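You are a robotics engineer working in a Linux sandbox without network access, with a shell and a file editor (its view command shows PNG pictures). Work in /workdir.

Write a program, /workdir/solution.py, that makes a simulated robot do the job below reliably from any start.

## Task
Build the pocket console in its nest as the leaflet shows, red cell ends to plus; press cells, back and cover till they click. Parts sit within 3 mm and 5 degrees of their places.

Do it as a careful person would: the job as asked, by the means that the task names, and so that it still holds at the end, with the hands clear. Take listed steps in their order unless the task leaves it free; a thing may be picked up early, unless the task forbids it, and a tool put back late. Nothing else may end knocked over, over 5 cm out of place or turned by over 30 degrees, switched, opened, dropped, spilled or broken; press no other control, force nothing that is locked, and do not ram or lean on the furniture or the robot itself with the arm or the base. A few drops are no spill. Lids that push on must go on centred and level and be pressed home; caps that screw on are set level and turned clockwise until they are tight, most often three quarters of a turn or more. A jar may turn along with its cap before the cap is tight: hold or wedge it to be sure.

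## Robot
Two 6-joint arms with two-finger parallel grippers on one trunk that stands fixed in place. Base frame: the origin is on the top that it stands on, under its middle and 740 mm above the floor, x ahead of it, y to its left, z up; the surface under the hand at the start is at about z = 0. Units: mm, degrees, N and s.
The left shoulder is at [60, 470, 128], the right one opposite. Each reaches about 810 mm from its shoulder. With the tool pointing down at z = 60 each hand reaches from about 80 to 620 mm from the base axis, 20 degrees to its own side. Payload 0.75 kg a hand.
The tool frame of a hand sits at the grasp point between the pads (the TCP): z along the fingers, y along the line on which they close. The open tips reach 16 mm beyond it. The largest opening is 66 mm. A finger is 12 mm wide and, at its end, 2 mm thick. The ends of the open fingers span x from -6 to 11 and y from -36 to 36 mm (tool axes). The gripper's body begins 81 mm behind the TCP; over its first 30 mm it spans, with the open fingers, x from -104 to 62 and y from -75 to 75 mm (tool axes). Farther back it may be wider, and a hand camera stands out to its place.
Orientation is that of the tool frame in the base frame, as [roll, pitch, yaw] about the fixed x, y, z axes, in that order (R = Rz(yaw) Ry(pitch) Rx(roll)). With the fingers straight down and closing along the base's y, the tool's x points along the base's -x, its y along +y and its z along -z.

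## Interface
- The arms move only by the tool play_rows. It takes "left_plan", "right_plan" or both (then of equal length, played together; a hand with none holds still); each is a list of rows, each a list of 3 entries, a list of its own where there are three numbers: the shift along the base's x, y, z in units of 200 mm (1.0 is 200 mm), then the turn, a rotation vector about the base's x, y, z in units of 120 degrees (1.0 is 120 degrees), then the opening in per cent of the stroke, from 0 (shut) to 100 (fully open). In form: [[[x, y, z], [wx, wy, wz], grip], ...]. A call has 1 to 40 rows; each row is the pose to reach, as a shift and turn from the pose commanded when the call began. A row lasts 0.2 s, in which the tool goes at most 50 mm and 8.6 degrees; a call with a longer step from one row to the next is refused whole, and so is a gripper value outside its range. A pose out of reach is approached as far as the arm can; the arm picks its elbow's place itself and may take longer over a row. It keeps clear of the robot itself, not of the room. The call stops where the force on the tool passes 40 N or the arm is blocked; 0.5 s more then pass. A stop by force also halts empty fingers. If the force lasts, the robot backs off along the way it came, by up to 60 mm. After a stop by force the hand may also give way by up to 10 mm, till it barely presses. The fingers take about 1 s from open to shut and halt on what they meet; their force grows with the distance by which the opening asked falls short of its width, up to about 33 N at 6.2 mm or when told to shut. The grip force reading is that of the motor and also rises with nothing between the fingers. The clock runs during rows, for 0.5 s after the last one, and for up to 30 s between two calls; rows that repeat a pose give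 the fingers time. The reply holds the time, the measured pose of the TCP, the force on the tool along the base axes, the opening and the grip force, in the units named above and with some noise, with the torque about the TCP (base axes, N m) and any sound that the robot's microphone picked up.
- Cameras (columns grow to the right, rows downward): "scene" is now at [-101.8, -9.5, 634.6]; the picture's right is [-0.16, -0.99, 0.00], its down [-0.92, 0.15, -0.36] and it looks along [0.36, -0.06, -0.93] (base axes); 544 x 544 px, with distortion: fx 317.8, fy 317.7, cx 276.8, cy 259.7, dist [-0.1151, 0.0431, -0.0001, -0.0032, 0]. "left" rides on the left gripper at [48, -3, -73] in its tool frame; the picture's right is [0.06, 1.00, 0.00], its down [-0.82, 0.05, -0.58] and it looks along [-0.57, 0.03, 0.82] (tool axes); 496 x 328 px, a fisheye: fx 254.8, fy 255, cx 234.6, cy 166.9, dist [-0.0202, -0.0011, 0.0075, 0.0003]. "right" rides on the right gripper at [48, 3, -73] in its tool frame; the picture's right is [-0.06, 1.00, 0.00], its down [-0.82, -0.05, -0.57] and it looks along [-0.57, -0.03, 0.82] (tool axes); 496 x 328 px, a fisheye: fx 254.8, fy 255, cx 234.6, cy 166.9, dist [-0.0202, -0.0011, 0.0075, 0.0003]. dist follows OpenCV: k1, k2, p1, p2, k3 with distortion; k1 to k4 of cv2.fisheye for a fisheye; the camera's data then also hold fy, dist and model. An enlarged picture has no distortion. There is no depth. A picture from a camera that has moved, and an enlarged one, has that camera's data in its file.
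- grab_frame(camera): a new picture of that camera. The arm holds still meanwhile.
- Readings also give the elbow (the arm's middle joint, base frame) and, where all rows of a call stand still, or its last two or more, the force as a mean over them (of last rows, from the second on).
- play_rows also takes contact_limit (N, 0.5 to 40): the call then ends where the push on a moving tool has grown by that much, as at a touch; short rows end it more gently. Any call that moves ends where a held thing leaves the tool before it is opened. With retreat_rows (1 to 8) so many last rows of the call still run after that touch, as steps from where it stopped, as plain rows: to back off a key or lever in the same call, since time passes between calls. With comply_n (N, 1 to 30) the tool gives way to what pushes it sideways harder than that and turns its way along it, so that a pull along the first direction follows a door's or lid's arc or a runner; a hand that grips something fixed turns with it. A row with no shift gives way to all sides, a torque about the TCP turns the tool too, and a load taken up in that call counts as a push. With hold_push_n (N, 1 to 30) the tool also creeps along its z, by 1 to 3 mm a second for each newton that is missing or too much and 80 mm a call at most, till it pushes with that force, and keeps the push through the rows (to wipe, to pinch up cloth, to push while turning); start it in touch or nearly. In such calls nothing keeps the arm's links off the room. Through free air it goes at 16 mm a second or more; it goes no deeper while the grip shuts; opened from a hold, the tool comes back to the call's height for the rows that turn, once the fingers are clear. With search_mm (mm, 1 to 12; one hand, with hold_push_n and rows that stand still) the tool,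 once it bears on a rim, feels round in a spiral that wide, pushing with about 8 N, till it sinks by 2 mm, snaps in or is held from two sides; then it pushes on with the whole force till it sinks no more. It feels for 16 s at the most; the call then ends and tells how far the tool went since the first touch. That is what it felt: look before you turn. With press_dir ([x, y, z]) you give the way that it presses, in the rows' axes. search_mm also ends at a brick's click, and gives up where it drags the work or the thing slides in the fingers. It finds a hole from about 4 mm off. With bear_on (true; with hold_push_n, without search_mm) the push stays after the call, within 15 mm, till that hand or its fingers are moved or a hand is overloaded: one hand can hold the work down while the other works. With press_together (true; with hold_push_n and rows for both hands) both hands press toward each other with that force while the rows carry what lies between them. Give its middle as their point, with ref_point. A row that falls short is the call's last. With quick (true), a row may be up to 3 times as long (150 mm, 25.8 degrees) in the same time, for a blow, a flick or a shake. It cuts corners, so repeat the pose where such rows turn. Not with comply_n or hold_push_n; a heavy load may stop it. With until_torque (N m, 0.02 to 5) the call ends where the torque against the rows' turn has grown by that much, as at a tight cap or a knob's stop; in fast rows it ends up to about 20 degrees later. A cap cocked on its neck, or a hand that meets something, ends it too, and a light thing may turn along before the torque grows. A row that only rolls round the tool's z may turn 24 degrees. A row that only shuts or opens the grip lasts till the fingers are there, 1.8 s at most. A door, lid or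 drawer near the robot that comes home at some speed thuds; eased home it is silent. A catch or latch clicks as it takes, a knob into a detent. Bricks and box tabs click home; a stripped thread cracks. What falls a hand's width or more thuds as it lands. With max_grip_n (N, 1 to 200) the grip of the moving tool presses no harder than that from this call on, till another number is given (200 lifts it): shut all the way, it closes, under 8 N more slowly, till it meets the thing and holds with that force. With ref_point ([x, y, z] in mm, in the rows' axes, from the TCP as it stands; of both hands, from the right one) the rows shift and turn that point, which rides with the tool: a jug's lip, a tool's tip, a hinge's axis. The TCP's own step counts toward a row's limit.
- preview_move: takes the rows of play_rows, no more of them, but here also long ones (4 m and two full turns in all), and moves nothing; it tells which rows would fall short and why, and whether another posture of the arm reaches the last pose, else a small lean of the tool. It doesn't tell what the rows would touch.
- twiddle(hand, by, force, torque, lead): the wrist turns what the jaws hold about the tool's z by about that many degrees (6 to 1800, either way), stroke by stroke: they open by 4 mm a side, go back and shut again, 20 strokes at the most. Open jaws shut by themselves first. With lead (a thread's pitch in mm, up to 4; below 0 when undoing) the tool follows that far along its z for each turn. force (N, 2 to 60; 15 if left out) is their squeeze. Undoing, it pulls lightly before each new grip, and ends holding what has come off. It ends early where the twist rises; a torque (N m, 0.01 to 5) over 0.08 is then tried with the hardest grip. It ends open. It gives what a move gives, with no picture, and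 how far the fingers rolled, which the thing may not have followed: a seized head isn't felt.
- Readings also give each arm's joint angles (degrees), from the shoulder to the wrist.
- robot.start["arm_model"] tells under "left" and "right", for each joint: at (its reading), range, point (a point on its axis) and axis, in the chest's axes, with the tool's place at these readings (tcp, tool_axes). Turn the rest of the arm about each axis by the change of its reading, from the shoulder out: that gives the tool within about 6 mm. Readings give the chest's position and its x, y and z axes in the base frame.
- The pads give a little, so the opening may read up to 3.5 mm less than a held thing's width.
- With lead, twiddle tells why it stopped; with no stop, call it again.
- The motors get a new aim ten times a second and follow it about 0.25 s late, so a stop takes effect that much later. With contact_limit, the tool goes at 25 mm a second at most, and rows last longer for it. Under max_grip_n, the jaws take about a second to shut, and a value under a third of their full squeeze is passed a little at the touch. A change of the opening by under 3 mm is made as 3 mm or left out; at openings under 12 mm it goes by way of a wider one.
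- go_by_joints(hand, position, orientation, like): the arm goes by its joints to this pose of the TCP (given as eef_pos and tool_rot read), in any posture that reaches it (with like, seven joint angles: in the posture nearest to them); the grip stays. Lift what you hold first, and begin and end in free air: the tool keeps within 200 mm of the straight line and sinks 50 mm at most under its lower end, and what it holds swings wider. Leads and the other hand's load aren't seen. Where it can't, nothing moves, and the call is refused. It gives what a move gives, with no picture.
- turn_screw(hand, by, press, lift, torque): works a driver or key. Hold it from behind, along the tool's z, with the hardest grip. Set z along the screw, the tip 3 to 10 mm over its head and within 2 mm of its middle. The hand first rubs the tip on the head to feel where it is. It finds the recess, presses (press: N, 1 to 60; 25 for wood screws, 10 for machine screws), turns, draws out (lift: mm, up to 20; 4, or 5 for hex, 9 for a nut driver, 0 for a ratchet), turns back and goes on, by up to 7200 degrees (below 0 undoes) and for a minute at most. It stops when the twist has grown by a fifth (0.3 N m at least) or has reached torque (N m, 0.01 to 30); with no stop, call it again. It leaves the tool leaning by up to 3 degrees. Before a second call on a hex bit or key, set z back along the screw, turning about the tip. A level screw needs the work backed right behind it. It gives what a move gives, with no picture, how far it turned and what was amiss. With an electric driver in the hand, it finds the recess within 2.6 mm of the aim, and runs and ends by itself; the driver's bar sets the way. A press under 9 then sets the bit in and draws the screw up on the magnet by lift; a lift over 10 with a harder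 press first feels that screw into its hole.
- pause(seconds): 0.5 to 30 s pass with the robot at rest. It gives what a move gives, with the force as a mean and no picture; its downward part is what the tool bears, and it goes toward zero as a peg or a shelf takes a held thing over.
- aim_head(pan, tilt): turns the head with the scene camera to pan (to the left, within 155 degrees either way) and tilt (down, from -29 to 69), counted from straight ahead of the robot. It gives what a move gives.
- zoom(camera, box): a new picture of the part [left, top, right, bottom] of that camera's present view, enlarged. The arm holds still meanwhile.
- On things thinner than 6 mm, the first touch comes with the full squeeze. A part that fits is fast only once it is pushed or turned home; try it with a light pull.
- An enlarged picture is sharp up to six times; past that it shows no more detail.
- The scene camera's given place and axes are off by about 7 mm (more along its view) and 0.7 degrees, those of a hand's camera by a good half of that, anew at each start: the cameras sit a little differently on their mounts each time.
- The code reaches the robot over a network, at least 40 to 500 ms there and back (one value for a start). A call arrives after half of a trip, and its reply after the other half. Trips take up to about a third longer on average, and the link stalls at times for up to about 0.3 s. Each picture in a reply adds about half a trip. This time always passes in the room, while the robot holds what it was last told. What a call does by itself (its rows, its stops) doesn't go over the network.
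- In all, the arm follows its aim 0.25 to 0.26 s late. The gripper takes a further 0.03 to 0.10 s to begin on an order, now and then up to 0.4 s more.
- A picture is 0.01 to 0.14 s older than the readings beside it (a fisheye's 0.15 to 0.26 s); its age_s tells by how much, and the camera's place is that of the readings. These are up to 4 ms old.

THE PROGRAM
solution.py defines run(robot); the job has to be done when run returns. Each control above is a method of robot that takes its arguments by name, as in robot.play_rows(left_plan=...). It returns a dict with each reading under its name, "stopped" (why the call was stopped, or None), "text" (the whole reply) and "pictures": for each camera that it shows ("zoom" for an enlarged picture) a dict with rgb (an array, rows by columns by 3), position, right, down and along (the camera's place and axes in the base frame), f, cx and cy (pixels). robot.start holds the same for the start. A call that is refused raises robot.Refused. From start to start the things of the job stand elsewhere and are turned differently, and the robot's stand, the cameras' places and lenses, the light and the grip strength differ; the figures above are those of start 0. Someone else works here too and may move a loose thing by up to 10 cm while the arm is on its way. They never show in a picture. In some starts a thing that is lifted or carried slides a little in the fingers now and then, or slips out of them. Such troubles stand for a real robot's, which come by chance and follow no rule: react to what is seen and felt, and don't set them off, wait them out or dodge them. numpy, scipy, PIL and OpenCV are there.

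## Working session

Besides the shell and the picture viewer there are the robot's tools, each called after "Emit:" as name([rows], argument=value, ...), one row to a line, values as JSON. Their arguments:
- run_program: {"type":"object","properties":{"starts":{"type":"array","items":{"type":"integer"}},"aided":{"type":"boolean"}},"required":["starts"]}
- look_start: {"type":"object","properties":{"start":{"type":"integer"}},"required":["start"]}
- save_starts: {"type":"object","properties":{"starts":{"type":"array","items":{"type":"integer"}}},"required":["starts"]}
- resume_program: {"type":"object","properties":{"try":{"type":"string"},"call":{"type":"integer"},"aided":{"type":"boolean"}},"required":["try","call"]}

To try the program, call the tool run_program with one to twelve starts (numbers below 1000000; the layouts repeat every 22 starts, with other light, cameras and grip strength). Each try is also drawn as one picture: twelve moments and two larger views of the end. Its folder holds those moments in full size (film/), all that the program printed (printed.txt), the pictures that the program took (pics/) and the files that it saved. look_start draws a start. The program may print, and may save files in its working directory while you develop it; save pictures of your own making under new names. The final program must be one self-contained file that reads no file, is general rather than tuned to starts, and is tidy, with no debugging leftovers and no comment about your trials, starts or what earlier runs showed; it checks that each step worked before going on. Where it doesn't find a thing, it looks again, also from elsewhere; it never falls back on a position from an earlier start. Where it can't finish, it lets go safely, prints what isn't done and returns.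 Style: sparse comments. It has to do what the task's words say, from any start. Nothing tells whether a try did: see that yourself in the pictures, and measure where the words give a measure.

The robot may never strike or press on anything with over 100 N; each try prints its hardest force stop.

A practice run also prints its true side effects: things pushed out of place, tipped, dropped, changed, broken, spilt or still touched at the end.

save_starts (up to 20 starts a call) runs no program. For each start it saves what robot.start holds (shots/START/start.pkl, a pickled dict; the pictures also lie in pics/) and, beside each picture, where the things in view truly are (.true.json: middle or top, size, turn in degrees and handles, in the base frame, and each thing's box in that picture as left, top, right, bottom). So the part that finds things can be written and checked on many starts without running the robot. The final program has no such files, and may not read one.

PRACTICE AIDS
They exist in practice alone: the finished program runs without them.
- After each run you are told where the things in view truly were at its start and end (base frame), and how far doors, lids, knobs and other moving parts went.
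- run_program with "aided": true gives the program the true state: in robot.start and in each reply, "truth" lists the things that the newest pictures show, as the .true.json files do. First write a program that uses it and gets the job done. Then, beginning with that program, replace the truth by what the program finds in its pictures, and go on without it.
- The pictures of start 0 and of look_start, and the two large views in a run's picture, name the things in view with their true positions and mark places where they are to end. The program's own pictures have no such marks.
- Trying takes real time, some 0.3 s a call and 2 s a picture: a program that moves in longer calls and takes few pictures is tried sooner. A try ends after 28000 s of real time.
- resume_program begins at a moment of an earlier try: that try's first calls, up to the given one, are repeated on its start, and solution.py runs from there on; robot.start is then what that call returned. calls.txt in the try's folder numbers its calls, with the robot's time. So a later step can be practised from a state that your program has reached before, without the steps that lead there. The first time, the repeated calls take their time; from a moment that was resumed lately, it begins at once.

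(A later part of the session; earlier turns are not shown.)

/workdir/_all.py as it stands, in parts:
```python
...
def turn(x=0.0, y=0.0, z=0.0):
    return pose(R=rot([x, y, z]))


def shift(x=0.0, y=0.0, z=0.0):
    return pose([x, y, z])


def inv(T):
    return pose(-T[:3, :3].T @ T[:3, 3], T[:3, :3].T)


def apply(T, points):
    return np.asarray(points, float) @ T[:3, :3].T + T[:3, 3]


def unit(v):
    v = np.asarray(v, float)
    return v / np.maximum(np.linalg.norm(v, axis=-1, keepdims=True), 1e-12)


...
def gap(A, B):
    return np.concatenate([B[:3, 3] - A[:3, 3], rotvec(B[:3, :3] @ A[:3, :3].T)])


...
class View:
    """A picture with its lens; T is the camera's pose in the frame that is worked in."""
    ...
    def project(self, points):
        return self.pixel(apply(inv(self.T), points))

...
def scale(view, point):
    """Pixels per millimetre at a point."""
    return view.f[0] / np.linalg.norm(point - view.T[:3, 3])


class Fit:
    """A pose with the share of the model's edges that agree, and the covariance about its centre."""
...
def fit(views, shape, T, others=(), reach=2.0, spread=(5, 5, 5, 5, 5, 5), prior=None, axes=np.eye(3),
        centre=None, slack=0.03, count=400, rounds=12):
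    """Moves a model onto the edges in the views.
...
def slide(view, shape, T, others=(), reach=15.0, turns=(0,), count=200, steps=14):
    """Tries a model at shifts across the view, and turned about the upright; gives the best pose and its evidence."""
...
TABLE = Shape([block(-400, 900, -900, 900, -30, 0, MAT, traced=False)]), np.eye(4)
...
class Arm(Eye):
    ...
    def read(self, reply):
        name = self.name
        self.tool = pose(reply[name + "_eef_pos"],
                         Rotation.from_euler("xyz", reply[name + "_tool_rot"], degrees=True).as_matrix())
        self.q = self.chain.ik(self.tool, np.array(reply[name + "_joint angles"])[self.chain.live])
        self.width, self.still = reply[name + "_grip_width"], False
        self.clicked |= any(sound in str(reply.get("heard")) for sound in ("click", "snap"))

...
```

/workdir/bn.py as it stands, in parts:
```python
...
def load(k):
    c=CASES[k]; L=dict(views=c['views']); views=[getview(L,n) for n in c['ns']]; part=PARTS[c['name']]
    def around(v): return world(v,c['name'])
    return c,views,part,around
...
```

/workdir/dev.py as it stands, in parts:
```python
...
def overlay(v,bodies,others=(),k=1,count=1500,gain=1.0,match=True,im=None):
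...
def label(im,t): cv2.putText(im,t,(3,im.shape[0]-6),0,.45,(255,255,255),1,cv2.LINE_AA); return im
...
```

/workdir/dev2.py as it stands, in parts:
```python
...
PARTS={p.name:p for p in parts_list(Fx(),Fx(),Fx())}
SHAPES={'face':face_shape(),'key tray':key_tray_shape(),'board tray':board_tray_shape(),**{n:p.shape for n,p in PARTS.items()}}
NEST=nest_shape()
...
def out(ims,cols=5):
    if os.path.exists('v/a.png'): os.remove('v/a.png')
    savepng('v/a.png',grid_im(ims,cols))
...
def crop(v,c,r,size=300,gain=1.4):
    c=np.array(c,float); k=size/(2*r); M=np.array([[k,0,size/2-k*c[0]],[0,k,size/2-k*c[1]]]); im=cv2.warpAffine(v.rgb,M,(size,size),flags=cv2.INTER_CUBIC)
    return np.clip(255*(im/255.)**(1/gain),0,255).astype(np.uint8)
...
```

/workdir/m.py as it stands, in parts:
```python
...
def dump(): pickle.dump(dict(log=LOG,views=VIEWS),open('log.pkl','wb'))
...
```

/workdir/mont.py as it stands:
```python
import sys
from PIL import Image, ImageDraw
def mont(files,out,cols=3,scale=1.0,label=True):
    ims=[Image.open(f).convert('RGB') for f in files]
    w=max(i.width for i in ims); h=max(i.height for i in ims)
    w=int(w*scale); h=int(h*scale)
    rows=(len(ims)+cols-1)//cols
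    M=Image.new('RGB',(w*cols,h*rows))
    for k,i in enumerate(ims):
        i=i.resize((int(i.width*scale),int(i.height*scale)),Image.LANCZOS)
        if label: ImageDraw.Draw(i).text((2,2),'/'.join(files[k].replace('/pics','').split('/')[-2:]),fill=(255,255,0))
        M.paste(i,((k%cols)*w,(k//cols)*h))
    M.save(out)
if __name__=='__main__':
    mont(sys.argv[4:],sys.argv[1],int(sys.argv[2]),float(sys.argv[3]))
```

```bash
cd /workdir && for r in 021_start11 022_start13 024_start15 024_start38 027_start66 032_start89; do echo == $r; awk '/pick left back/{p=1} p{print} /fit_in back/{if(p)exit}' runs/$r/say.txt | grep -v "obs\|DRIFT\|align\|in hand\|TEXT\|WALL" | tail -n +2 | cut -c1-150 | tail -9; done
```

```text
== 021_start11
2524+2  #488   creep <167.3 20.7 49.4 l180> [1] -> None [ 0.05 -0.15 -0.51] [ 0.2 -0.5  0. ]
2526+10 #488   guide <167.3 20.7 44.4 l180> [8] -> 1.01 [ 0.35 -0.49 -1.01] [ 0.5 -0.4  0.2]
     EXTRA {'heard': 'snap'} None
2537+4  #488    creep <167.0 21.3 52.3 l180> [3] -> None [-0.2  0.5  0. ] [-0.7 -0.1 -0. ]
2535+7  #488   let_go left face [5] -> None
2502+40 #488  seat left <0.0 0.0 31.8 l0> [21] -> None
2549    #492   SITS back 2.47 [ 0.57  0.69  2.47 -0.28  0.41 -0.13] [0.9, 0.9]
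2479+70 #492 attempt back [36] -> True
2479+70 #492fit_in back [36] -> None
== 022_start13
1300+4  #249   creep <171.5 -28.6 44.7 l179> [3] -> None [ 0.14  0.16 -0.25] [0.1 0.3 0.2]
     EXTRA {'heard': 'snap'} None
1305+12 #249   guide <171.5 -28.6 39.7 l179> [10] -> 0.59 [ 0.03  0.58 -0.59] [0.9 0.4 0.3]
1318+4  #249    creep <170.7 -26.2 44.1 l180> [3] -> None [ 0.13 -0.09  2.35] [-0.5  0.   0. ]
1316+7  #249   let_go left face [5] -> None
1282+41 #249  seat left <0.0 0.0 31.8 l0> [24] -> None
1330    #253   SITS back [0.5 1. ] [ 0.5  0.1  1.   0.  -0.1 -0.3] 0.97 C
1260+69 #253 attempt back [38] -> True
1260+69 #253fit_in back [38] -> None
== 024_start15
1468+3  #263   creep <170.0 -28.8 44.9 l180> [2] -> None [-0.17 -0.02  0.06] [-0.1 -0.2  0.2]
     EXTRA {'heard': 'snap'} None
1471+9  #263   guide <170.0 -28.8 39.9 l180> [8] -> 0.18 [-0.    0.53 -0.18] [ 0.4 -0.1  0.1]
1482+6  #263    creep <170.0 -29.0 46.9 l180> [5] -> None [ 0.32 -0.58  2.22] [-0.7 -0.1 -0. ]
1480+9  #263   let_go left face [7] -> None
1445+44 #263  seat left <0.0 0.0 31.8 l0> [28] -> None
1497    #267   SITS back [0.7 0.4] [ 0.6 -0.2  0.4  0.  -0.5 -0.1] 0.96 C
1401+97 #267 attempt back [54] -> True
1385+112#267fit_in back [60] -> None
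== 024_start38
1434+4  #262   creep <163.1 -28.4 44.3 l179> [3] -> None [-0.03  0.01  0.71] [ 0.4 -0.8 -0.1]
     EXTRA {'heard': 'snap'} None
1438+11 #262   guide <163.1 -28.4 39.3 l179> [10] -> 0.61 [-0.21  0.64 -0.61] [ 1.  -0.7 -0.2]
1450+3  #262    creep <163.3 -27.7 45.9 l179> [3] -> None [-0.46  0.3   1.74] [-0.5 -0.1  0.1]
1449+6  #262   let_go left face [5] -> None
1412+43 #262  seat left <0.0 0.0 31.8 l0> [28] -> None
1463    #266   SITS back [0.7 0.5] [ 0.5 -0.4  0.5 -0.1  0.1  0.3] 0.96 C
1389+74 #266 attempt back [48] -> True
1389+74 #266fit_in back [48] -> None
== 027_start66
1248+1  #249   creep <175.2 -30.3 44.3 l180> [1] -> None [-0.07  0.19  0.09] [ 0.2 -0.1  0.1]
     EXTRA {'heard': 'snap'} None
1250+10 #249   guide <175.2 -30.3 39.3 l180> [10] -> 0.60 [-0.19  0.18 -0.6 ] [ 0.6 -0.1  0.1]
1262+4  #249    creep <175.6 -30.2 46.8 l179> [4] -> None [-0.06  0.58 -0.33] [-0.6 -0.2  0. ]
1260+8  #249   let_go left face [6] -> None
1230+37 #249  seat left <0.0 0.0 31.8 l0> [25] -> None
1275    #253   SITS back [1.1 0.4] [ 0.9 -0.6 -0.3 -0.4 -0.6  0. ] 0.97 C
1207+68 #253 attempt back [48] -> True
1207+68 #253fit_in back [48] -> None
== 032_start89
1282+6  #233   creep <170.1 -29.8 45.8 l179> [5] -> None [-0.11  0.02  0.14] [ 0.1 -0.4  0.2]
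     EXTRA {'heard': 'snap'} None
1288+7  #233   guide <170.1 -29.8 40.8 l179> [7] -> 0.46 [ 0.31  0.54 -0.46] [ 0.4 -0.4  0.1]
1296+4  #233    creep <170.8 -29.8 47.2 l180> [4] -> None [-0.24  0.25  0.1 ] [-0.4  0.1 -0. ]
1295+7  #233   let_go left face [6] -> None
1262+40 #233  seat left <0.0 0.0 31.8 l0> [27] -> None
1310    #237   SITS back [0.8 0.2] [ 0.6 -0.5 -0.  -0.4  0.  -0. ] 0.96 C
1237+73 #237 attempt back [50] -> True
1237+73 #237fit_in back [50] -> None
```

```bash
cd /workdir && cat sits.py; python sits.py 027 028 029 030 031 032 2>&1 | tail -40; ls runs/033_start187/pics | grep png | awk -F_ '$1>770 && $1<850' | tr '\n' ' '; ls *.py | tr '\n' ' '
```

```text
import re,sys,glob,numpy as np
from collections import defaultdict
D=defaultdict(list)
for pat in sys.argv[1:]:
  for f in sorted(glob.glob(f'runs/{pat}_start*/say.txt')):
    last=None
    for line in open(f):
        m=re.search(r'SITS (.*?) \[(.*?)\] \[(.*?)\] ([\d.]+)',line)
        if m: last=(m.group(1),[float(x) for x in m.group(3).split()],float(m.group(4)))
        m=re.search(r' attempt (.*?) \[\d+\] -> True',line)
        if m and last: D[last[0]].append(last[1]+[last[2]]);
        if m and last and (np.linalg.norm(last[1][3:])>3.6 or np.linalg.norm(last[1][:3])>2.0): print('  ',f.split('/')[1],last)
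np.set_printoptions(precision=1,suppress=True)
for k,v in D.items():
    v=np.array(v); print(f'{k:20}',len(v),'mean',v.mean(0)[:6],'sd',v.std(0)[:6],'max',np.linalg.norm(v[:,:3],axis=1).max().round(1),np.linalg.norm(v[:,3:6],axis=1).max().round(1),'score',v[:,6].min())
   027_start58 ('teal key', [-0.2, -1.0, 0.9, -3.5, -1.0, 0.0], 0.74)
   027_start60 ('left shoulder key', [-0.3, 0.2, -0.1, 0.8, -3.4, -1.0], 0.7)
   027_start62 ('left shoulder key', [-0.1, 0.4, 0.1, 0.6, -3.9, 0.5], 0.71)
   027_start63 ('left shoulder key', [0.2, -0.0, 0.3, 0.8, -4.1, -0.4], 0.69)
speaker              24 mean [-0.   0.1  0.7  0.  -0.1  0. ] sd [0.1 0.3 0.2 0.1 0.2 0. ] max 1.4 0.6 score 0.92
screen               24 mean [-0.1  0.2  0.5  0.  -0.5 -0. ] sd [0.2 0.3 0.3 0.2 0.2 0.2] max 1.3 1.0 score 0.78
teal key             24 mean [-0.1 -0.4  0.6 -1.3 -0.7  0. ] sd [0.2 0.4 0.3 1.5 1.2 0. ] max 1.4 3.6 score 0.68
orange key           24 mean [-0.   0.   0.3  1.  -0.1  0. ] sd [0.4 0.3 0.3 1.  0.7 0. ] max 1.1 2.8 score 0.78
cross key            24 mean [-0.2 -0.2  0.5 -1.2  0.3  0. ] sd [0.2 0.2 0.2 0.5 0.4 0.2] max 1.1 1.6 score 0.77
left shoulder key    24 mean [-0.2  0.2  0.2  0.5 -2.1 -0. ] sd [0.3 0.2 0.2 0.6 1.2 0.7] max 0.8 4.2 score 0.66
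right shoulder key   24 mean [-0.1  0.1  0.2  0.1 -2.1 -0.3] sd [0.2 0.2 0.3 0.4 1.  0.7] max 0.8 3.6 score 0.72
oval pad             24 mean [ 0.   0.4  0.5  0.2 -0.1  0. ] sd [0.3 0.4 0.2 0.2 0.2 0.3] max 1.4 0.9 score 0.97
round pad            24 mean [-0.1  0.3  0.6  0.1 -0.1 -0.2] sd [0.5 0.5 0.2 0.1 0.2 0.5] max 1.6 2.0 score 0.89
board                24 mean [ 0.3  0.6  0.1  0.1 -0.5  0. ] sd [0.4 0.3 0.3 0.3 0.5 0.1] max 1.3 1.9 score 0.68
far cell             24 mean [ 0.4 -0.2  0.2 -0.6  0.  -0. ] sd [0.2 0.4 0.4 1.  0.  0.2] max 1.3 3.5 score 0.83
near cell            24 mean [ 0.5  0.   0.6 -0.1  0.   0. ] sd [0.2 0.5 0.5 0.8 0.  0.3] max 1.6 2.6 score 0.8
back                 24 mean [ 0.6 -0.1  0.3 -0.  -0.1  0.1] sd [0.2 0.4 0.4 0.2 0.2 0.2] max 1.5 0.7 score 0.92
cover                24 mean [ 0.4  0.1  0.7  0.1 -0.1  0.1] sd [0.1 0.1 0.2 0.2 0.2 0.2] max 1.2 0.6 score 0.79
788_right.png 789_zoom.png 819_right.png 820_zoom.png 825_right.png 826_zoom.png 830_right.png 831_zoom.png 835_right.png 836_zoom.png 841_right.png 842_zoom.png _all.py an1.py an2.py an3.py an4.py an5.py an6.py an7.py an8.py an_map.py ba.py bn.py dev.py dev2.py e.py ed.py hb.py kin1.py kin2.py kin3.py m.py m_board.py m_board2.py m_face.py m_face2.py m_face3.py m_fing.py m_fing2.py m_fing3.py m_keys.py m_keys2.py m_keys3.py m_loose.py m_loose2.py m_old.py mkbench.py mock.py mont.py sits.py snaps.py solution.py t.py t1.py t10.py t11.py t12.py t13.py t14.py t15.py t16.py t17.py t18.py t19.py t2.py t3.py t4.py t5.py t6.py t7.py t8.py t9.py tc1.py tc2.py tc3.py track.py tune_cross.py 
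```

```bash
cd /workdir && sed -n '/def shoulder_key_shape/,/^def oval/p;/def cover_shape/,$p' src/e_models.py; cat track.py; sed -n '/^def overlay/,/^def [a-z]*(/p' dev.py | head -30
```

```text
def shoulder_key_shape():
    return Shape([block(-1.2, 3.9, -10.6, 10.6, 0, 9.4, GREY), block(-3.85, -1.2, -12.9, 12.9, 0, 9.4, GREY)])


def oval_pad_shape():
def cover_shape():
    return Shape([slab(0, 0, 46.4, 56.2, 3.5, 7, SLATE), slab(0, 0, 42, 51, 0, 3.5, SLATE, traced=False)])


@lru_cache(maxsize=None)
def jaws(width):
    """Both fingers in the hand's frame, whose origin lies between their ends."""
    solids = []
    for s in SIGNS:
        def cut(x0, x1, y0, y1):
            return [(x, s * (width / 2 + y)) for x, y in ((x0, y0), (x1, y0), (x1, y1), (x0, y1))]
        waist = cut(-19.3, 13.1, 3.95, 19.5)
        solids += [prism(waist, -40, 0, BLACK, cut(-5.04, 5.04, -0.13, 1.45)),
                   prism(cut(-27, 18, 6.2, 24), -62, -40, BLACK, waist, traced=False),
                   prism(cut(10, 27, 6, 24), -68, -54, BLACK, cut(10, 25, 5.5, 23), traced=False)]
    shape = Shape(solids)
    outer = shape.edges[:, :2, 2].max(1) > -39
    shape.edges, shape.hollow = shape.edges[outer], shape.hollow[outer]
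    return shape


def skin(solid, pitch, part=1.0):
    """Points all over a solid's sides, from its high end over the given part of its length."""
    length, points = np.linalg.norm(solid.high - solid.low, axis=1).max() * part, []
    for s in np.linspace(0, part, 2 + int(length / pitch)):
        ring = solid.high + s * (solid.low - solid.high)
        for a, b in zip(ring, np.roll(ring, -1, 0)):
            points.append(np.linspace(a, b, 1 + int(np.linalg.norm(b - a) / pitch), endpoint=False))
    return np.vstack(points)


@lru_cache(maxsize=None)
def hand_points(width):
    """The fingers, with the strips that their ends sweep on the way in, and the bulk behind them."""
    fingers = jaws(width).solids
    swept = [block(-5, 5, s * width / 2, s * (width / 2 + 0.1), -12, 0) for s in SIGNS]
    bulk = [block(-108, 58, -75, 75, -127, -96), block(-40, 40, -40, 40, -230, -127),
            slab(0, 0, 42, 42, -25, 0).moved(shift(44, 0, -88) @ turn(y=-35))]
    return (np.vstack([skin(f, 1.3, 0.3) for f in fingers[::3]] + [skin(s, 2.0) for s in swept]
                      + [skin(f, 5.0) for f in fingers]), np.vstack([skin(b, 18.0) for b in bulk]))


TABLE = Shape([block(-400, 900, -900, 900, -30, 0, MAT, traced=False)]), np.eye(4)
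FEET = Shape([prism(circle(60, y, r, 8), z0, z1, traced=False) for y in (-470, 470)
              for r, z0, z1 in ((105, 0, 12.5), (65, 12.5, 80))] + [disc(0, 0, 48, 0, 40, traced=False)]), np.eye(4)
POST = Shape([disc(0, 0, 34, 40, 600)]), np.eye(4)
CLUTTER = Shape([prism(rectangle(148, 430, -310, 350), 0, 270, top=rectangle(220, 430, -310, 350)),
                 prism(rectangle(60, 215, -610, -398), 0, 100, top=rectangle(85, 190, -580, -425)),
                 block(50, 190, 450, 590, 0, 45)])  # room for the leaflet and the heaps of cloth, from the nest
import sys,re
exec(open('dev2.py').read())
from PIL import Image, ImageDraw
def track(run,pt,n0,n1,half=28,size=150,cols=10,kinds=('left','right')):
    fs=sorted(glob.glob(f'runs/{run}/pics/*.png'),key=lambda f:int(re.search(r'(\d+)_[a-z]+\.png',f)[1])); ims=[]
    for f in fs:
        n,kind=re.search(r'(\d+)_([a-z]+)\.png',f).groups(); n=int(n)
        if not n0<=n<=n1 or kind not in kinds: continue
        d=json.load(open(f[:-3]+'json')); im=Image.open(f).convert('RGB'); d['rgb']=np.asarray(im); v=View(d)
        loc=apply(inv(v.T),np.array(pt,float))
        if loc[2]<30 or np.linalg.norm(loc)>280: continue
        u=v.project(np.array(pt,float))
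        if not v.inside(u,5): continue
        h=half*v.f[0]/np.linalg.norm(loc)
        c=im.crop((u[0]-h,u[1]-h,u[0]+h,u[1]+h)).resize((size,size),Image.LANCZOS); ImageDraw.Draw(c).text((2,2),f'{n}{kind[0]}',fill=(255,255,0)); ims.append(c)
    M=Image.new('RGB',(size*cols,size*((len(ims)+cols-1)//cols)))
    for k,c in enumerate(ims): M.paste(c,(k%cols*size,k//cols*size))
    M.save('v/a.png'); print(len(ims))
if __name__=='__main__':
    a=sys.argv; track(a[1],eval(a[2]),int(a[3]),int(a[4]),*[eval(x) for x in a[5:]])
def overlay(v,bodies,others=(),k=1,count=1500,gain=1.0,match=True,im=None):
    if im is None: im=cv2.resize(np.clip(255*(v.rgb/255.)**(1/gain),0,255).astype(np.uint8),None,fx=k,fy=k,interpolation=cv2.INTER_CUBIC)
    for i,(sh,T) in enumerate(bodies):
        if not len(sh.edges): continue
        t=Trace(v,sh,T,[b for j,b in enumerate(bodies) if j!=i]+list(others),count)
        if not len(t.points): continue
        off=t.match(T,2.5); px,_=t.place(T)
        for p,o,s in zip(px,off,t.strength):
            q=(p+.5)*k-.5; cv2.circle(im,(int(q[0]*8),int(q[1]*8)),5,(255,255,0) if (abs(o)<1.2 and s>.3) else (255,0,0),-1,cv2.LINE_AA,3)
    return im
def grid_im(ims,cols):
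    h=max(i.shape[0] for i in ims);w=max(i.shape[1] for i in ims); rows=-(-len(ims)//cols); M=np.zeros((h*rows,w*cols,3),np.uint8)
    for k,i in enumerate(ims): M[k//cols*h:k//cols*h+i.shape[0],k%cols*w:k%cols*w+i.shape[1]]=i
    return M
def label(im,t): cv2.putText(im,t,(3,im.shape[0]-6),0,.45,(255,255,255),1,cv2.LINE_AA); return im
```

```bash
cd /workdir && P=runs/033_start187/pics; python mont.py v/a.png 4 0.7 $P/789_zoom.png $P/820_zoom.png $P/826_zoom.png $P/831_zoom.png $P/836_zoom.png $P/842_zoom.png 2>&1 | tail -1; cat $P/831_zoom.json | tr -d '\n ' | cut -c1-500; sed -n 1,51p src/c_cam.py
```

```text
{"position":[204.4,58.7,146.9],"right":[-0.5708,-0.8198,-0.0466],"down":[-0.7565,0.503,0.4179],"along":[-0.3191,0.2738,-0.9073],"f":1196.7,"cx":290.4,"cy":623.5,"age_s":0.202}


# ---------------------------------------------------------------- pictures

class View:
    """A picture with its lens; T is the camera's pose in the frame that is worked in."""

    def __init__(self, data):
        self.rgb = np.asarray(data["rgb"])
        self.f = np.array([data["f"], data.get("fy", data["f"])], float)
        self.c = np.array([data["cx"], data["cy"]], float)
        self.k = np.asarray(data["dist"], float) if "dist" in data else None
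        self.fisheye = data.get("model") == "fisheye"
        u, _, v = np.linalg.svd(np.array([data["right"], data["down"], data["along"]], float).T)
        self.T = pose(data["position"], u @ v)
        self.size, self.slopes = np.array(self.rgb.shape[1::-1]), {}

    def pixel(self, local):
        xy = local[..., :2] / np.maximum(local[..., 2:], 1e-3)
        if self.k is not None:
            k, r2 = self.k, np.sum(xy ** 2, -1, keepdims=True) + 1e-12
            if self.fisheye:
                a = np.arctan(np.sqrt(r2))
                xy = xy / np.sqrt(r2) * a * (1 + k[0] * a ** 2 + k[1] * a ** 4 + k[2] * a ** 6 + k[3] * a ** 8)
            else:
                cross = 2 * xy[..., :1] * xy[..., 1:]
                xy = xy * (1 + k[0] * r2 + k[1] * r2 ** 2) + cross * k[[2, 3]] + (r2 + 2 * xy ** 2) * k[[3, 2]]
        return xy * self.f + self.c

    def project(self, points):
        return self.pixel(apply(inv(self.T), points))

    def rays(self, pixels):
        xy = (np.asarray(pixels, float) - self.c) / self.f
        if self.k is not None:
            flat = xy.reshape(-1, 1, 2)
            undo = cv2.fisheye.undistortPoints if self.fisheye else cv2.undistortPoints
            xy = undo(flat, np.eye(3), self.k).reshape(xy.shape)
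        return unit(np.concatenate([xy, np.ones_like(xy[..., :1])], -1)) @ self.T[:3, :3].T

    def inside(self, pixels, margin=0):
        return np.all((pixels >= margin) & (pixels <= self.size - 1 - margin), -1)

    def gradients(self, blur):
        """Colour gradients at a blur, evened out over enlargement and shade."""
        blur = max(blur, np.clip(self.f[0] / 900, 0.9, 2.0))
        if blur not in self.slopes:
            smooth = cv2.GaussianBlur(self.rgb.astype(np.float32), (0, 0), blur)
            gain = blur / 0.9 * np.clip(100 / (smooth.mean(2, keepdims=True) + 1), 1, 3) ** 0.5
            self.slopes[blur] = [cv2.Sobel(smooth, -1, 1 - k, k) / 8 * gain.astype(np.float32) for k in (0, 1)]
        return self.slopes[blur]
```

View /workdir/v/a.png

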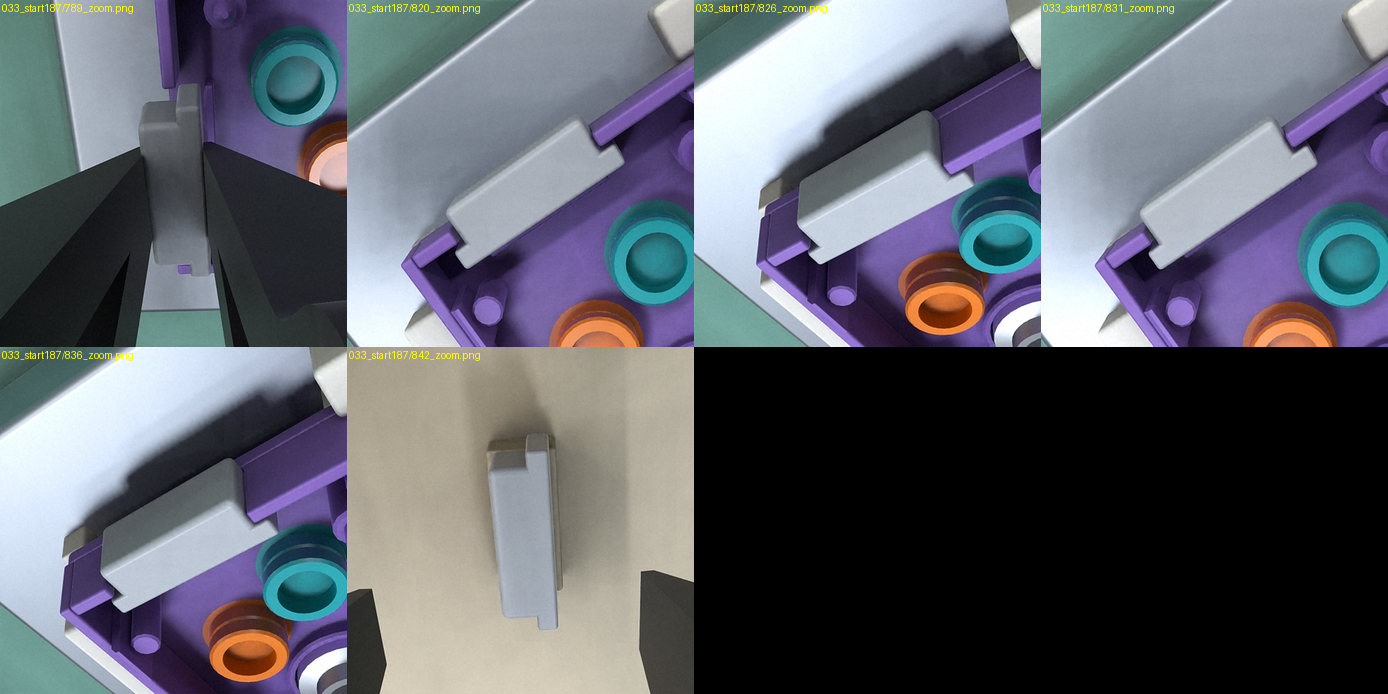

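```bash
cd /workdir && cat > t20.py <<'EOF'
exec(open('dev2.py').read())
from PIL import Image
def raw(run,name):
    f=f'runs/{run}/pics/{name}.png'; d=json.load(open(f[:-3]+'json')); d['rgb']=np.asarray(Image.open(f).convert('RGB')); v=View(d); v.own=[]; return v
def register(v,z,shape,F,others,tag=''):
    best=Fit(F)
    sight=unit(v.T[:3,3]-F[:3,3])
    for depth in (0,8,-8):
        T=slide(v,shape,shift(*depth*sight)@F,[],20,(-4,0,4))[0]
        for span in (6,3,1.5):
            f=fit([v],shape,T,[(s,T@P) for s,P in others],span,(20,20,20,5,5,5)); T=f.T
        best=max(best,f,key=lambda f:f.score)
    M=F@inv(best.T); print(tag,'reg',round(best.score,2),int(best.count),gap(F,best.T))
    v.T=M@v.T
    if z is not None: z.T=M@z.T
if __name__=='__main__':
    F=shift(170,20,0); inner=[(SHAPES[n],PARTS[n].seat) for n in ('speaker','screen','teal key','orange key','cross key')]
    V={}
    for a in (819,825,830,835):
        v,z=raw('033_start187',f'{a}_right'),raw('033_start187',f'{a+1}_zoom'); register(v,z,SHAPES['face'],F,[(NEST,np.eye(4))]+inner,a); V[a]=z
    bodies=[TABLE,(NEST,F),(SHAPES['face'],F)]+[(s,F@P) for s,P in inner]
    pickle.dump({a:{k:x for k,x in z.__dict__.items() if k!='slopes'} for a,z in V.items()},open('k187.pkl','wb'))
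    p=PARTS['left shoulder key']; seated=F@p.seat; c=shift(*p.shape.middle); ims=[]
    for pair in ((819,825),(830,835)):
        views=[V[a] for a in pair]
        for name,T in [('seat',seated),('up',shift(z=1.5)@seated)]+[(f'{ax}{a}',shift(z=2)@seated@c@turn(**{ax:a})@inv(c)) for ax in 'y' for a in (-25,-15,15,25)]:
            f=fit(views,p.shape,T,bodies,2.0,(3,3,3,6,6,6),slack=0.1); print(pair,name,round(f.score,2),round(f.evidence,1),gap(seated@c,f.T@c))
            if pair[0]==830 and name in('seat','y25'): ims+=[label(overlay(v,[(p.shape,f.T)],bodies,k=0.7,count=300),name) for v in views]
    out(ims,4)
EOF
python t20.py
```

```text
819 reg 0.68 213 [-3.04  5.22 -1.67  0.62 -1.36 -1.63]
825 reg 0.68 230 [-0.57  2.99 -4.2  -0.82 -2.2  -1.42]
830 reg 0.7 202 [-2.92  5.25 -2.1   0.5  -1.18 -1.52]
835 reg 0.67 224 [-0.64  2.83 -4.7  -0.63 -2.39 -1.51]
(819, 825) seat 0.66 31.5 [-1.   -0.3   0.02  0.23  8.01  0.2 ]
(819, 825) up 0.66 32.0 [-0.99 -0.3   0.04  0.23  7.92  0.2 ]
(819, 825) y-25 0.76 42.7 [-0.29 -0.36  0.41  0.19 -1.62  0.17]
(819, 825) y-15 0.75 42.0 [-0.3  -0.33  0.39  0.16 -1.64  0.18]
(819, 825) y15 0.75 42.1 [-0.3  -0.34  0.4   0.17 -1.57  0.17]
(819, 825) y25 0.66 31.7 [-1.04 -0.3  -0.01  0.25  8.28  0.19]
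(830, 835) seat 0.75 38.1 [-0.66  0.07 -0.17  0.05  0.09  0.19]
(830, 835) up 0.67 28.8 [-0.48 -0.09  0.02  0.09 -0.94  0.16]
(830, 835) y-25 0.72 34.5 [-0.5  -0.07 -0.02  0.09 -0.87  0.18]
(830, 835) y-15 0.67 29.0 [-0.48 -0.09  0.01  0.07 -0.97  0.18]
(830, 835) y15 0.75 38.1 [-0.64  0.06 -0.16  0.05  0.06  0.2 ]
(830, 835) y25 0.65 27.2 [-0.47 -0.09  0.02  0.06 -0.98  0.18]
```

```bash
cd /workdir && cp v/a.png v/b.png; python track.py 033_start187 "(197,72,28)" 780 1440 22 140 10
```

```text
56
```

View /workdir/v/a.png

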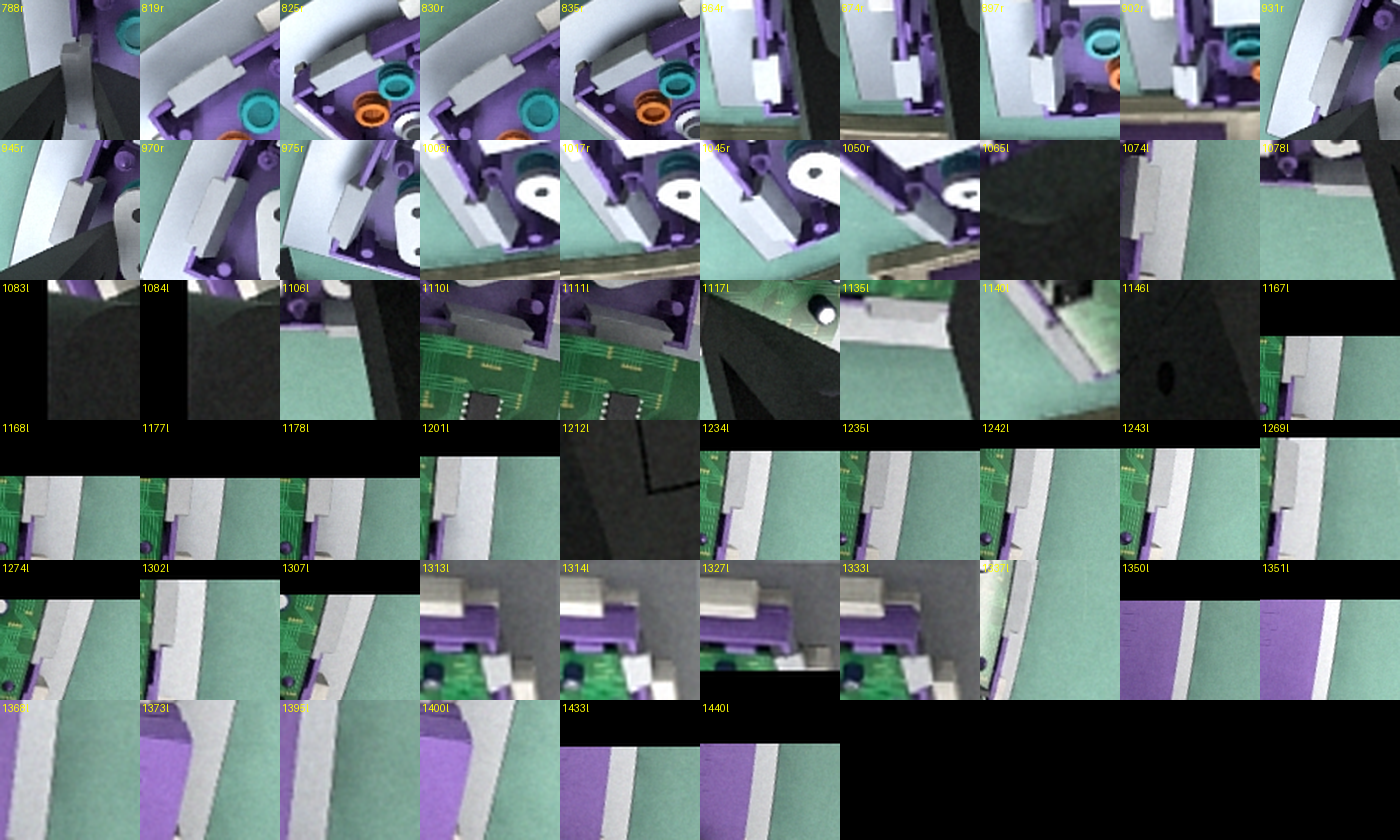

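View /workdir/v/b.png

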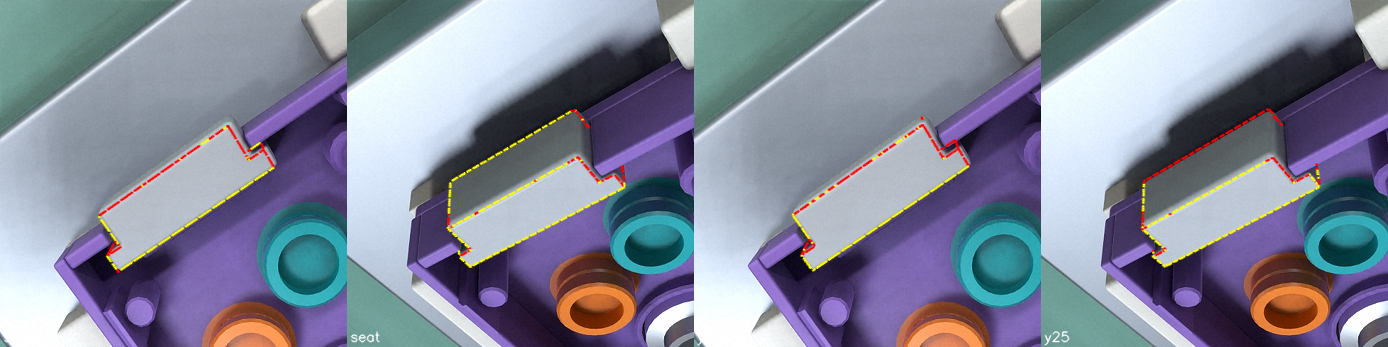

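```bash
cd /workdir && cat > t21.py <<'EOF'
exec(open('t20.py').read().split("if __name__")[0])
F=shift(170,20,0); inner=[(SHAPES[n],PARTS[n].seat) for n in ('speaker','screen','teal key','orange key','cross key')]
bodies=[TABLE,(NEST,F),(SHAPES['face'],F)]+[(s,F@P) for s,P in inner]
p=PARTS['left shoulder key']; seated=F@p.seat; c=shift(*p.shape.middle); ims=[]
V={}
for a,d in pickle.load(open('k187.pkl','rb')).items():
    v=View.__new__(View); v.__dict__.update(d); v.slopes={}; V[a]=v
views=[V[830],V[835]]
for a in (-30,-20,-10,0,10,20,30):
    best=None
    for dx,dz in product((-2,0,2),(0,2)):
        f=fit(views,p.shape,shift(dx,0,dz)@seated@c@turn(y=a)@inv(c),bodies,2.0,(3,3,3,3,.1,3),slack=0.1)
        if best is None or f.evidence>best.evidence: best=f
    print(a,round(best.score,2),round(best.evidence,1),gap(seated@c,best.T@c))
for a in (931,970,975,1110,1313):
    v=raw('033_start187',f'{a}_right' if a<1060 else f'{a}_left'); u=v.project(np.array([197,72,28.])); r=24*scale(v,np.array([197,72,28.])); ims.append(label(crop(v,u,r,280,1.1),str(a)))
out(ims,5)
EOF
python t21.py; grep -n "shoulder" runs/03[456]_start187/printed.txt | head -5 | cut -c1-250; awk '$1>=770 && $1<=842{printf "%s:%s:%s ", $1, $2, substr($4,1,4)}' runs/033_start187/calls.txt
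```

```text
-30 0.44 -1.4 [  1.2   -0.62   2.39   0.14 -30.     0.18]
-20 0.57 17.8 [  0.86  -0.51   1.65   0.17 -20.     0.15]
-10 0.59 20.9 [  0.32  -0.39   0.9    0.14 -10.     0.19]
0 0.76 38.4 [-0.66  0.08 -0.18  0.05  0.01  0.2 ]
10 0.66 26.8 [-0.94 -0.37  0.11  0.37  9.96  0.04]
20 0.4 -8.2 [-0.06 -0.68  1.66  0.11 20.    0.19]
30 0.44 -1.1 [-3.01 -0.49  0.68 -0.02 29.99  0.21]
runs/034_start187/printed.txt:9:{'name': 'shoulder keycap', 'centre': [198.0, -32.0, 27.0], 'size': [26.0, 8.0, 9.0], 'yaw': -90.0, 'tilt': 0, 'foot_top_z': [22.0, 32.0]}
runs/036_start187/printed.txt:22:shoulder keycap [198.0, -32.0, 27.0] -90.0 0 [22.0, 32.0]
runs/036_start187/printed.txt:27:shoulder keycap [196.0, 72.0, 29.0] -89.0 29 [23.0, 36.0]
770:973.3:play 771:973.6:grab 772:974.0:zoom 773:975.0:prev 774:977.3:play 775:978.2:play 776:978.5:grab 777:978.9:zoom 778:979.3:prev 779:981.7:play 780:982.7:play 781:982.9:grab 782:983.4:zoom 783:984.4:prev 784:984.7:prev 785:989.0:play 786:990.0:play 787:990.3:grab 788:990.7:zoom 789:992.4:play 790:993.6:play 791:994.8:play 792:995.9:play 793:997.1:play 794:998.3:play 795:999.5:play 796:1000.6:play 797:1001.8:play 798:1003.5:play 799:1004.5:play 800:1004.8:zoom 801:1006.5:play 802:1007.6:play 803:1008.8:play 804:1010.6:play 805:1011.6:play 806:1011.8:zoom 807:1012.5:prev 808:1017.7:play 809:1018.6:play 810:1018.8:grab 811:1019.3:zoom 812:1020.0:prev 813:1021.9:play 814:1023.1:play 815:1024.2:play 816:1025.4:play 817:1026.4:play 818:1027.3:play 819:1027.6:grab 820:1028.0:zoom 821:1029.6:play 822:1030.8:play 823:1032.0:play 824:1033.2:play 825:1034.3:play 826:1035.5:play 827:1036.7:play 828:1037.9:play 829:1039.0:play 830:1040.2:play 831:1041.4:play 832:1042.5:play 833:1043.7:play 834:1045.3:play 835:1046.5:play 836:1047.7:play 837:1048.8:play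 838:1050.4:play 839:1050.7:prev 840:1052.7:play 841:1053.6:play 842:1053.9:grab 
```

View /workdir/v/a.png

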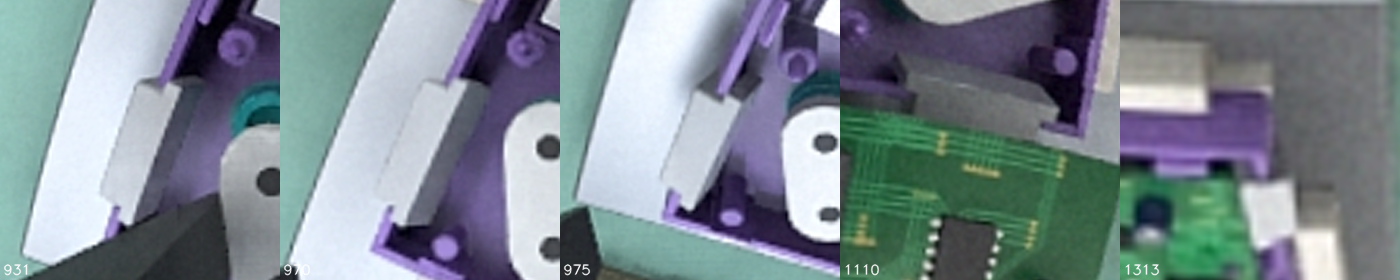

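```bash
cd /workdir && cat > t22.py <<'EOF'
exec(open('t20.py').read().split("if __name__")[0])
F=shift(170,20,0); inner=[(SHAPES[n],PARTS[n].seat) for n in ('speaker','screen','teal key','orange key','cross key')]
bodies=[TABLE,(NEST,F),(SHAPES['face'],F)]+[(s,F@P) for s,P in inner]
p=PARTS['left shoulder key']; seated=F@p.seat; c=shift(*p.shape.middle); ims=[]
for n in (835,897,902,931,970,975,1045,1050):
    v=raw('033_start187',f'{n}_right'); register(v,None,SHAPES['face'],F,[(NEST,np.eye(4))]+inner,n); row=[]
    for a in (-30,-15,0,15,30):
        best=max((fit([v],p.shape,shift(dx,0,dz)@seated@c@turn(y=a)@inv(c),bodies,2.0,(1,1,1,3,.1,3),slack=0.1) for dx,dz in ((0,0),(-1.5,2))),key=lambda f:f.evidence)
        row.append(f'{a}:{best.score:.2f}')
    print(row)
    pt=np.array([197,72,28.]); u=v.project(pt); r=22*scale(v,pt); im=crop(v,u,r,340,1.1); k=170/r
    for sol in p.shape.solids:
        for ring in (sol.low,sol.high):
            q=((v.project(apply(seated,ring))-u)*k+170).round().astype(np.int32); cv2.polylines(im,[q],True,(255,0,0),1,cv2.LINE_AA)
    ims.append(label(im,str(n)))
out(ims,4)
EOF
python t22.py
```

```text
835 reg 0.67 224 [-0.64  2.83 -4.7  -0.63 -2.39 -1.51]
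['-30:0.62', '-15:0.72', '0:0.90', '15:0.83', '30:0.58']
897 reg 0.68 223 [ 1.31  0.43 -0.72 -0.14 -2.55 -1.4 ]
['-30:0.51', '-15:0.53', '0:0.63', '15:0.92', '30:0.63']
902 reg 0.64 219 [-0.36 -0.02 -1.35 -0.12 -0.92 -1.29]
['-30:0.61', '-15:0.55', '0:0.64', '15:0.87', '30:0.78']
931 reg 0.43 237 [-2.94  4.67 -3.46  4.84 -1.53 -3.69]
['-30:0.37', '-15:0.80', '0:0.87', '15:0.81', '30:0.46']
970 reg 0.75 232 [-2.55  1.73 -1.48  0.89 -2.35 -1.99]
['-30:0.60', '-15:0.63', '0:0.80', '15:0.88', '30:0.55']
975 reg 0.67 233 [-2.    0.95 -2.94 -0.4  -0.49 -1.38]
['-30:0.31', '-15:0.59', '0:0.54', '15:0.67', '30:0.54']
1045 reg 0.6 250 [-1.44 -1.04 -1.01  0.25 -1.25 -1.46]
['-30:0.51', '-15:0.53', '0:0.50', '15:0.93', '30:0.72']
1050 reg 0.55 196 [-10.78  -1.22   5.65   1.52   2.45   0.43]
['-30:0.38', '-15:0.32', '0:0.32', '15:0.52', '30:0.62']
```

View /workdir/v/a.png

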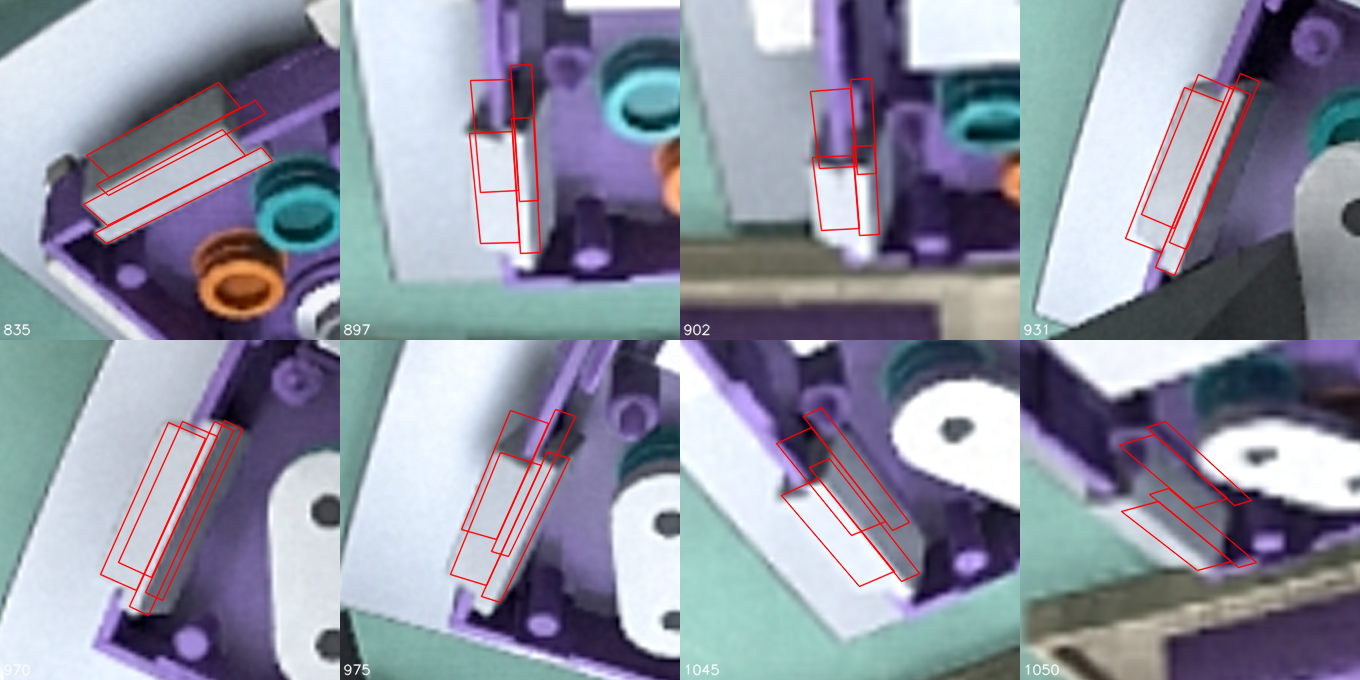

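```bash
cd /workdir && ls runs/033_start187/pics | grep png | awk -F_ '$1>=836 && $1<935' | tr '\n' ' '; sed -i 's/for n in (835,897,902,931,970,975,1045,1050)/for n in (819,825,830,864,874)/; s/out(ims,4)/ims+=[label(cv2.resize(raw("033_start187",n).rgb,(340,340)),n) for n in ("865_zoom","875_zoom","898_zoom")]; out(ims,4)/' t22.py; python t22.py;  awk '$1>=839 && $1<=925{printf "%s:%s:%s ", $1, $2, substr($4,1,4)}' runs/033_start187/calls.txt
```

```text
836_zoom.png 841_right.png 842_zoom.png 854_zoom.png 860_zoom.png 864_right.png 865_zoom.png 874_right.png 875_zoom.png 897_right.png 898_zoom.png 902_right.png 903_zoom.png 909_right.png 910_zoom.png 920_zoom.png 927_zoom.png 931_right.png 932_zoom.png 819 reg 0.68 213 [-3.04  5.22 -1.67  0.62 -1.36 -1.63]
['-30:0.66', '-15:0.66', '0:0.99', '15:0.98', '30:0.50']
825 reg 0.68 230 [-0.57  2.99 -4.2  -0.82 -2.2  -1.42]
['-30:0.64', '-15:0.69', '0:0.93', '15:0.83', '30:0.59']
830 reg 0.7 202 [-2.92  5.25 -2.1   0.5  -1.18 -1.52]
['-30:0.64', '-15:0.62', '0:0.91', '15:0.97', '30:0.56']
864 reg 0.5 239 [ 0.55  0.86 -0.78  0.11 -1.49 -1.44]
['-30:0.43', '-15:0.76', '0:0.89', '15:0.77', '30:0.37']
874 reg 0.51 254 [ 0.25  0.43 -0.46  0.06 -1.72 -1.41]
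['-30:0.52', '-15:0.73', '0:0.96', '15:0.85', '30:0.36']
839:1050.7:prev 840:1052.7:play 841:1053.6:play 842:1053.9:grab 843:1054.3:zoom 844:1054.7:prev 845:1057.5:play 846:1058.5:play 847:1058.7:grab 848:1059.2:zoom 849:1060.0:prev 850:1060.4:prev 851:1060.7:prev 852:1064.0:play 853:1065.0:play 854:1065.2:grab 855:1065.6:zoom 856:1067.3:play 857:1068.5:play 858:1069.7:play 859:1070.8:play 860:1072.0:play 861:1073.2:play 862:1074.4:play 863:1076.4:play 864:1077.4:play 865:1077.7:zoom 866:1079.1:play 867:1080.3:play 868:1081.5:play 869:1083.2:play 870:1084.2:play 871:1084.4:zoom 872:1085.0:prev 873:1092.1:play 874:1093.1:play 875:1093.3:grab 876:1093.7:zoom 877:1094.3:prev 878:1096.6:play 879:1097.8:play 880:1099.6:play 881:1100.9:play 882:1102.1:play 883:1103.5:play 884:1104.6:play 885:1105.8:play 886:1106.9:play 887:1108.1:play 888:1109.2:play 889:1109.5:grab 890:1110.6:play 891:1111.7:play 892:1112.6:play 893:1112.8:zoom 894:1114.7:play 895:1115.9:play 896:1117.6:play 897:1118.9:play 898:1120.2:play 899:1121.4:play 900:1122.6:play 901:1123.8:play 902:1125.0:play 903:1126.1:play 904:1127.8:play 905:1128.9:play 906:1130.1:play 907:1131.3:play 908:1132.5:play 909:1134.0:play 910:1134.3:prev 911:1136.4:play 912:1137.4:play 913:1137.7:grab 914:1138.1:zoom 915:1138.5:prev 916:1141.4:play 917:1142.4:play 918:1142.6:grab 919:1143.0:zoom 920:1143.8:prev 921:1144.5:prev 922:1146.3:prev 923:1150.4:play 924:1151.4:play 925:1151.6:grab 
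```

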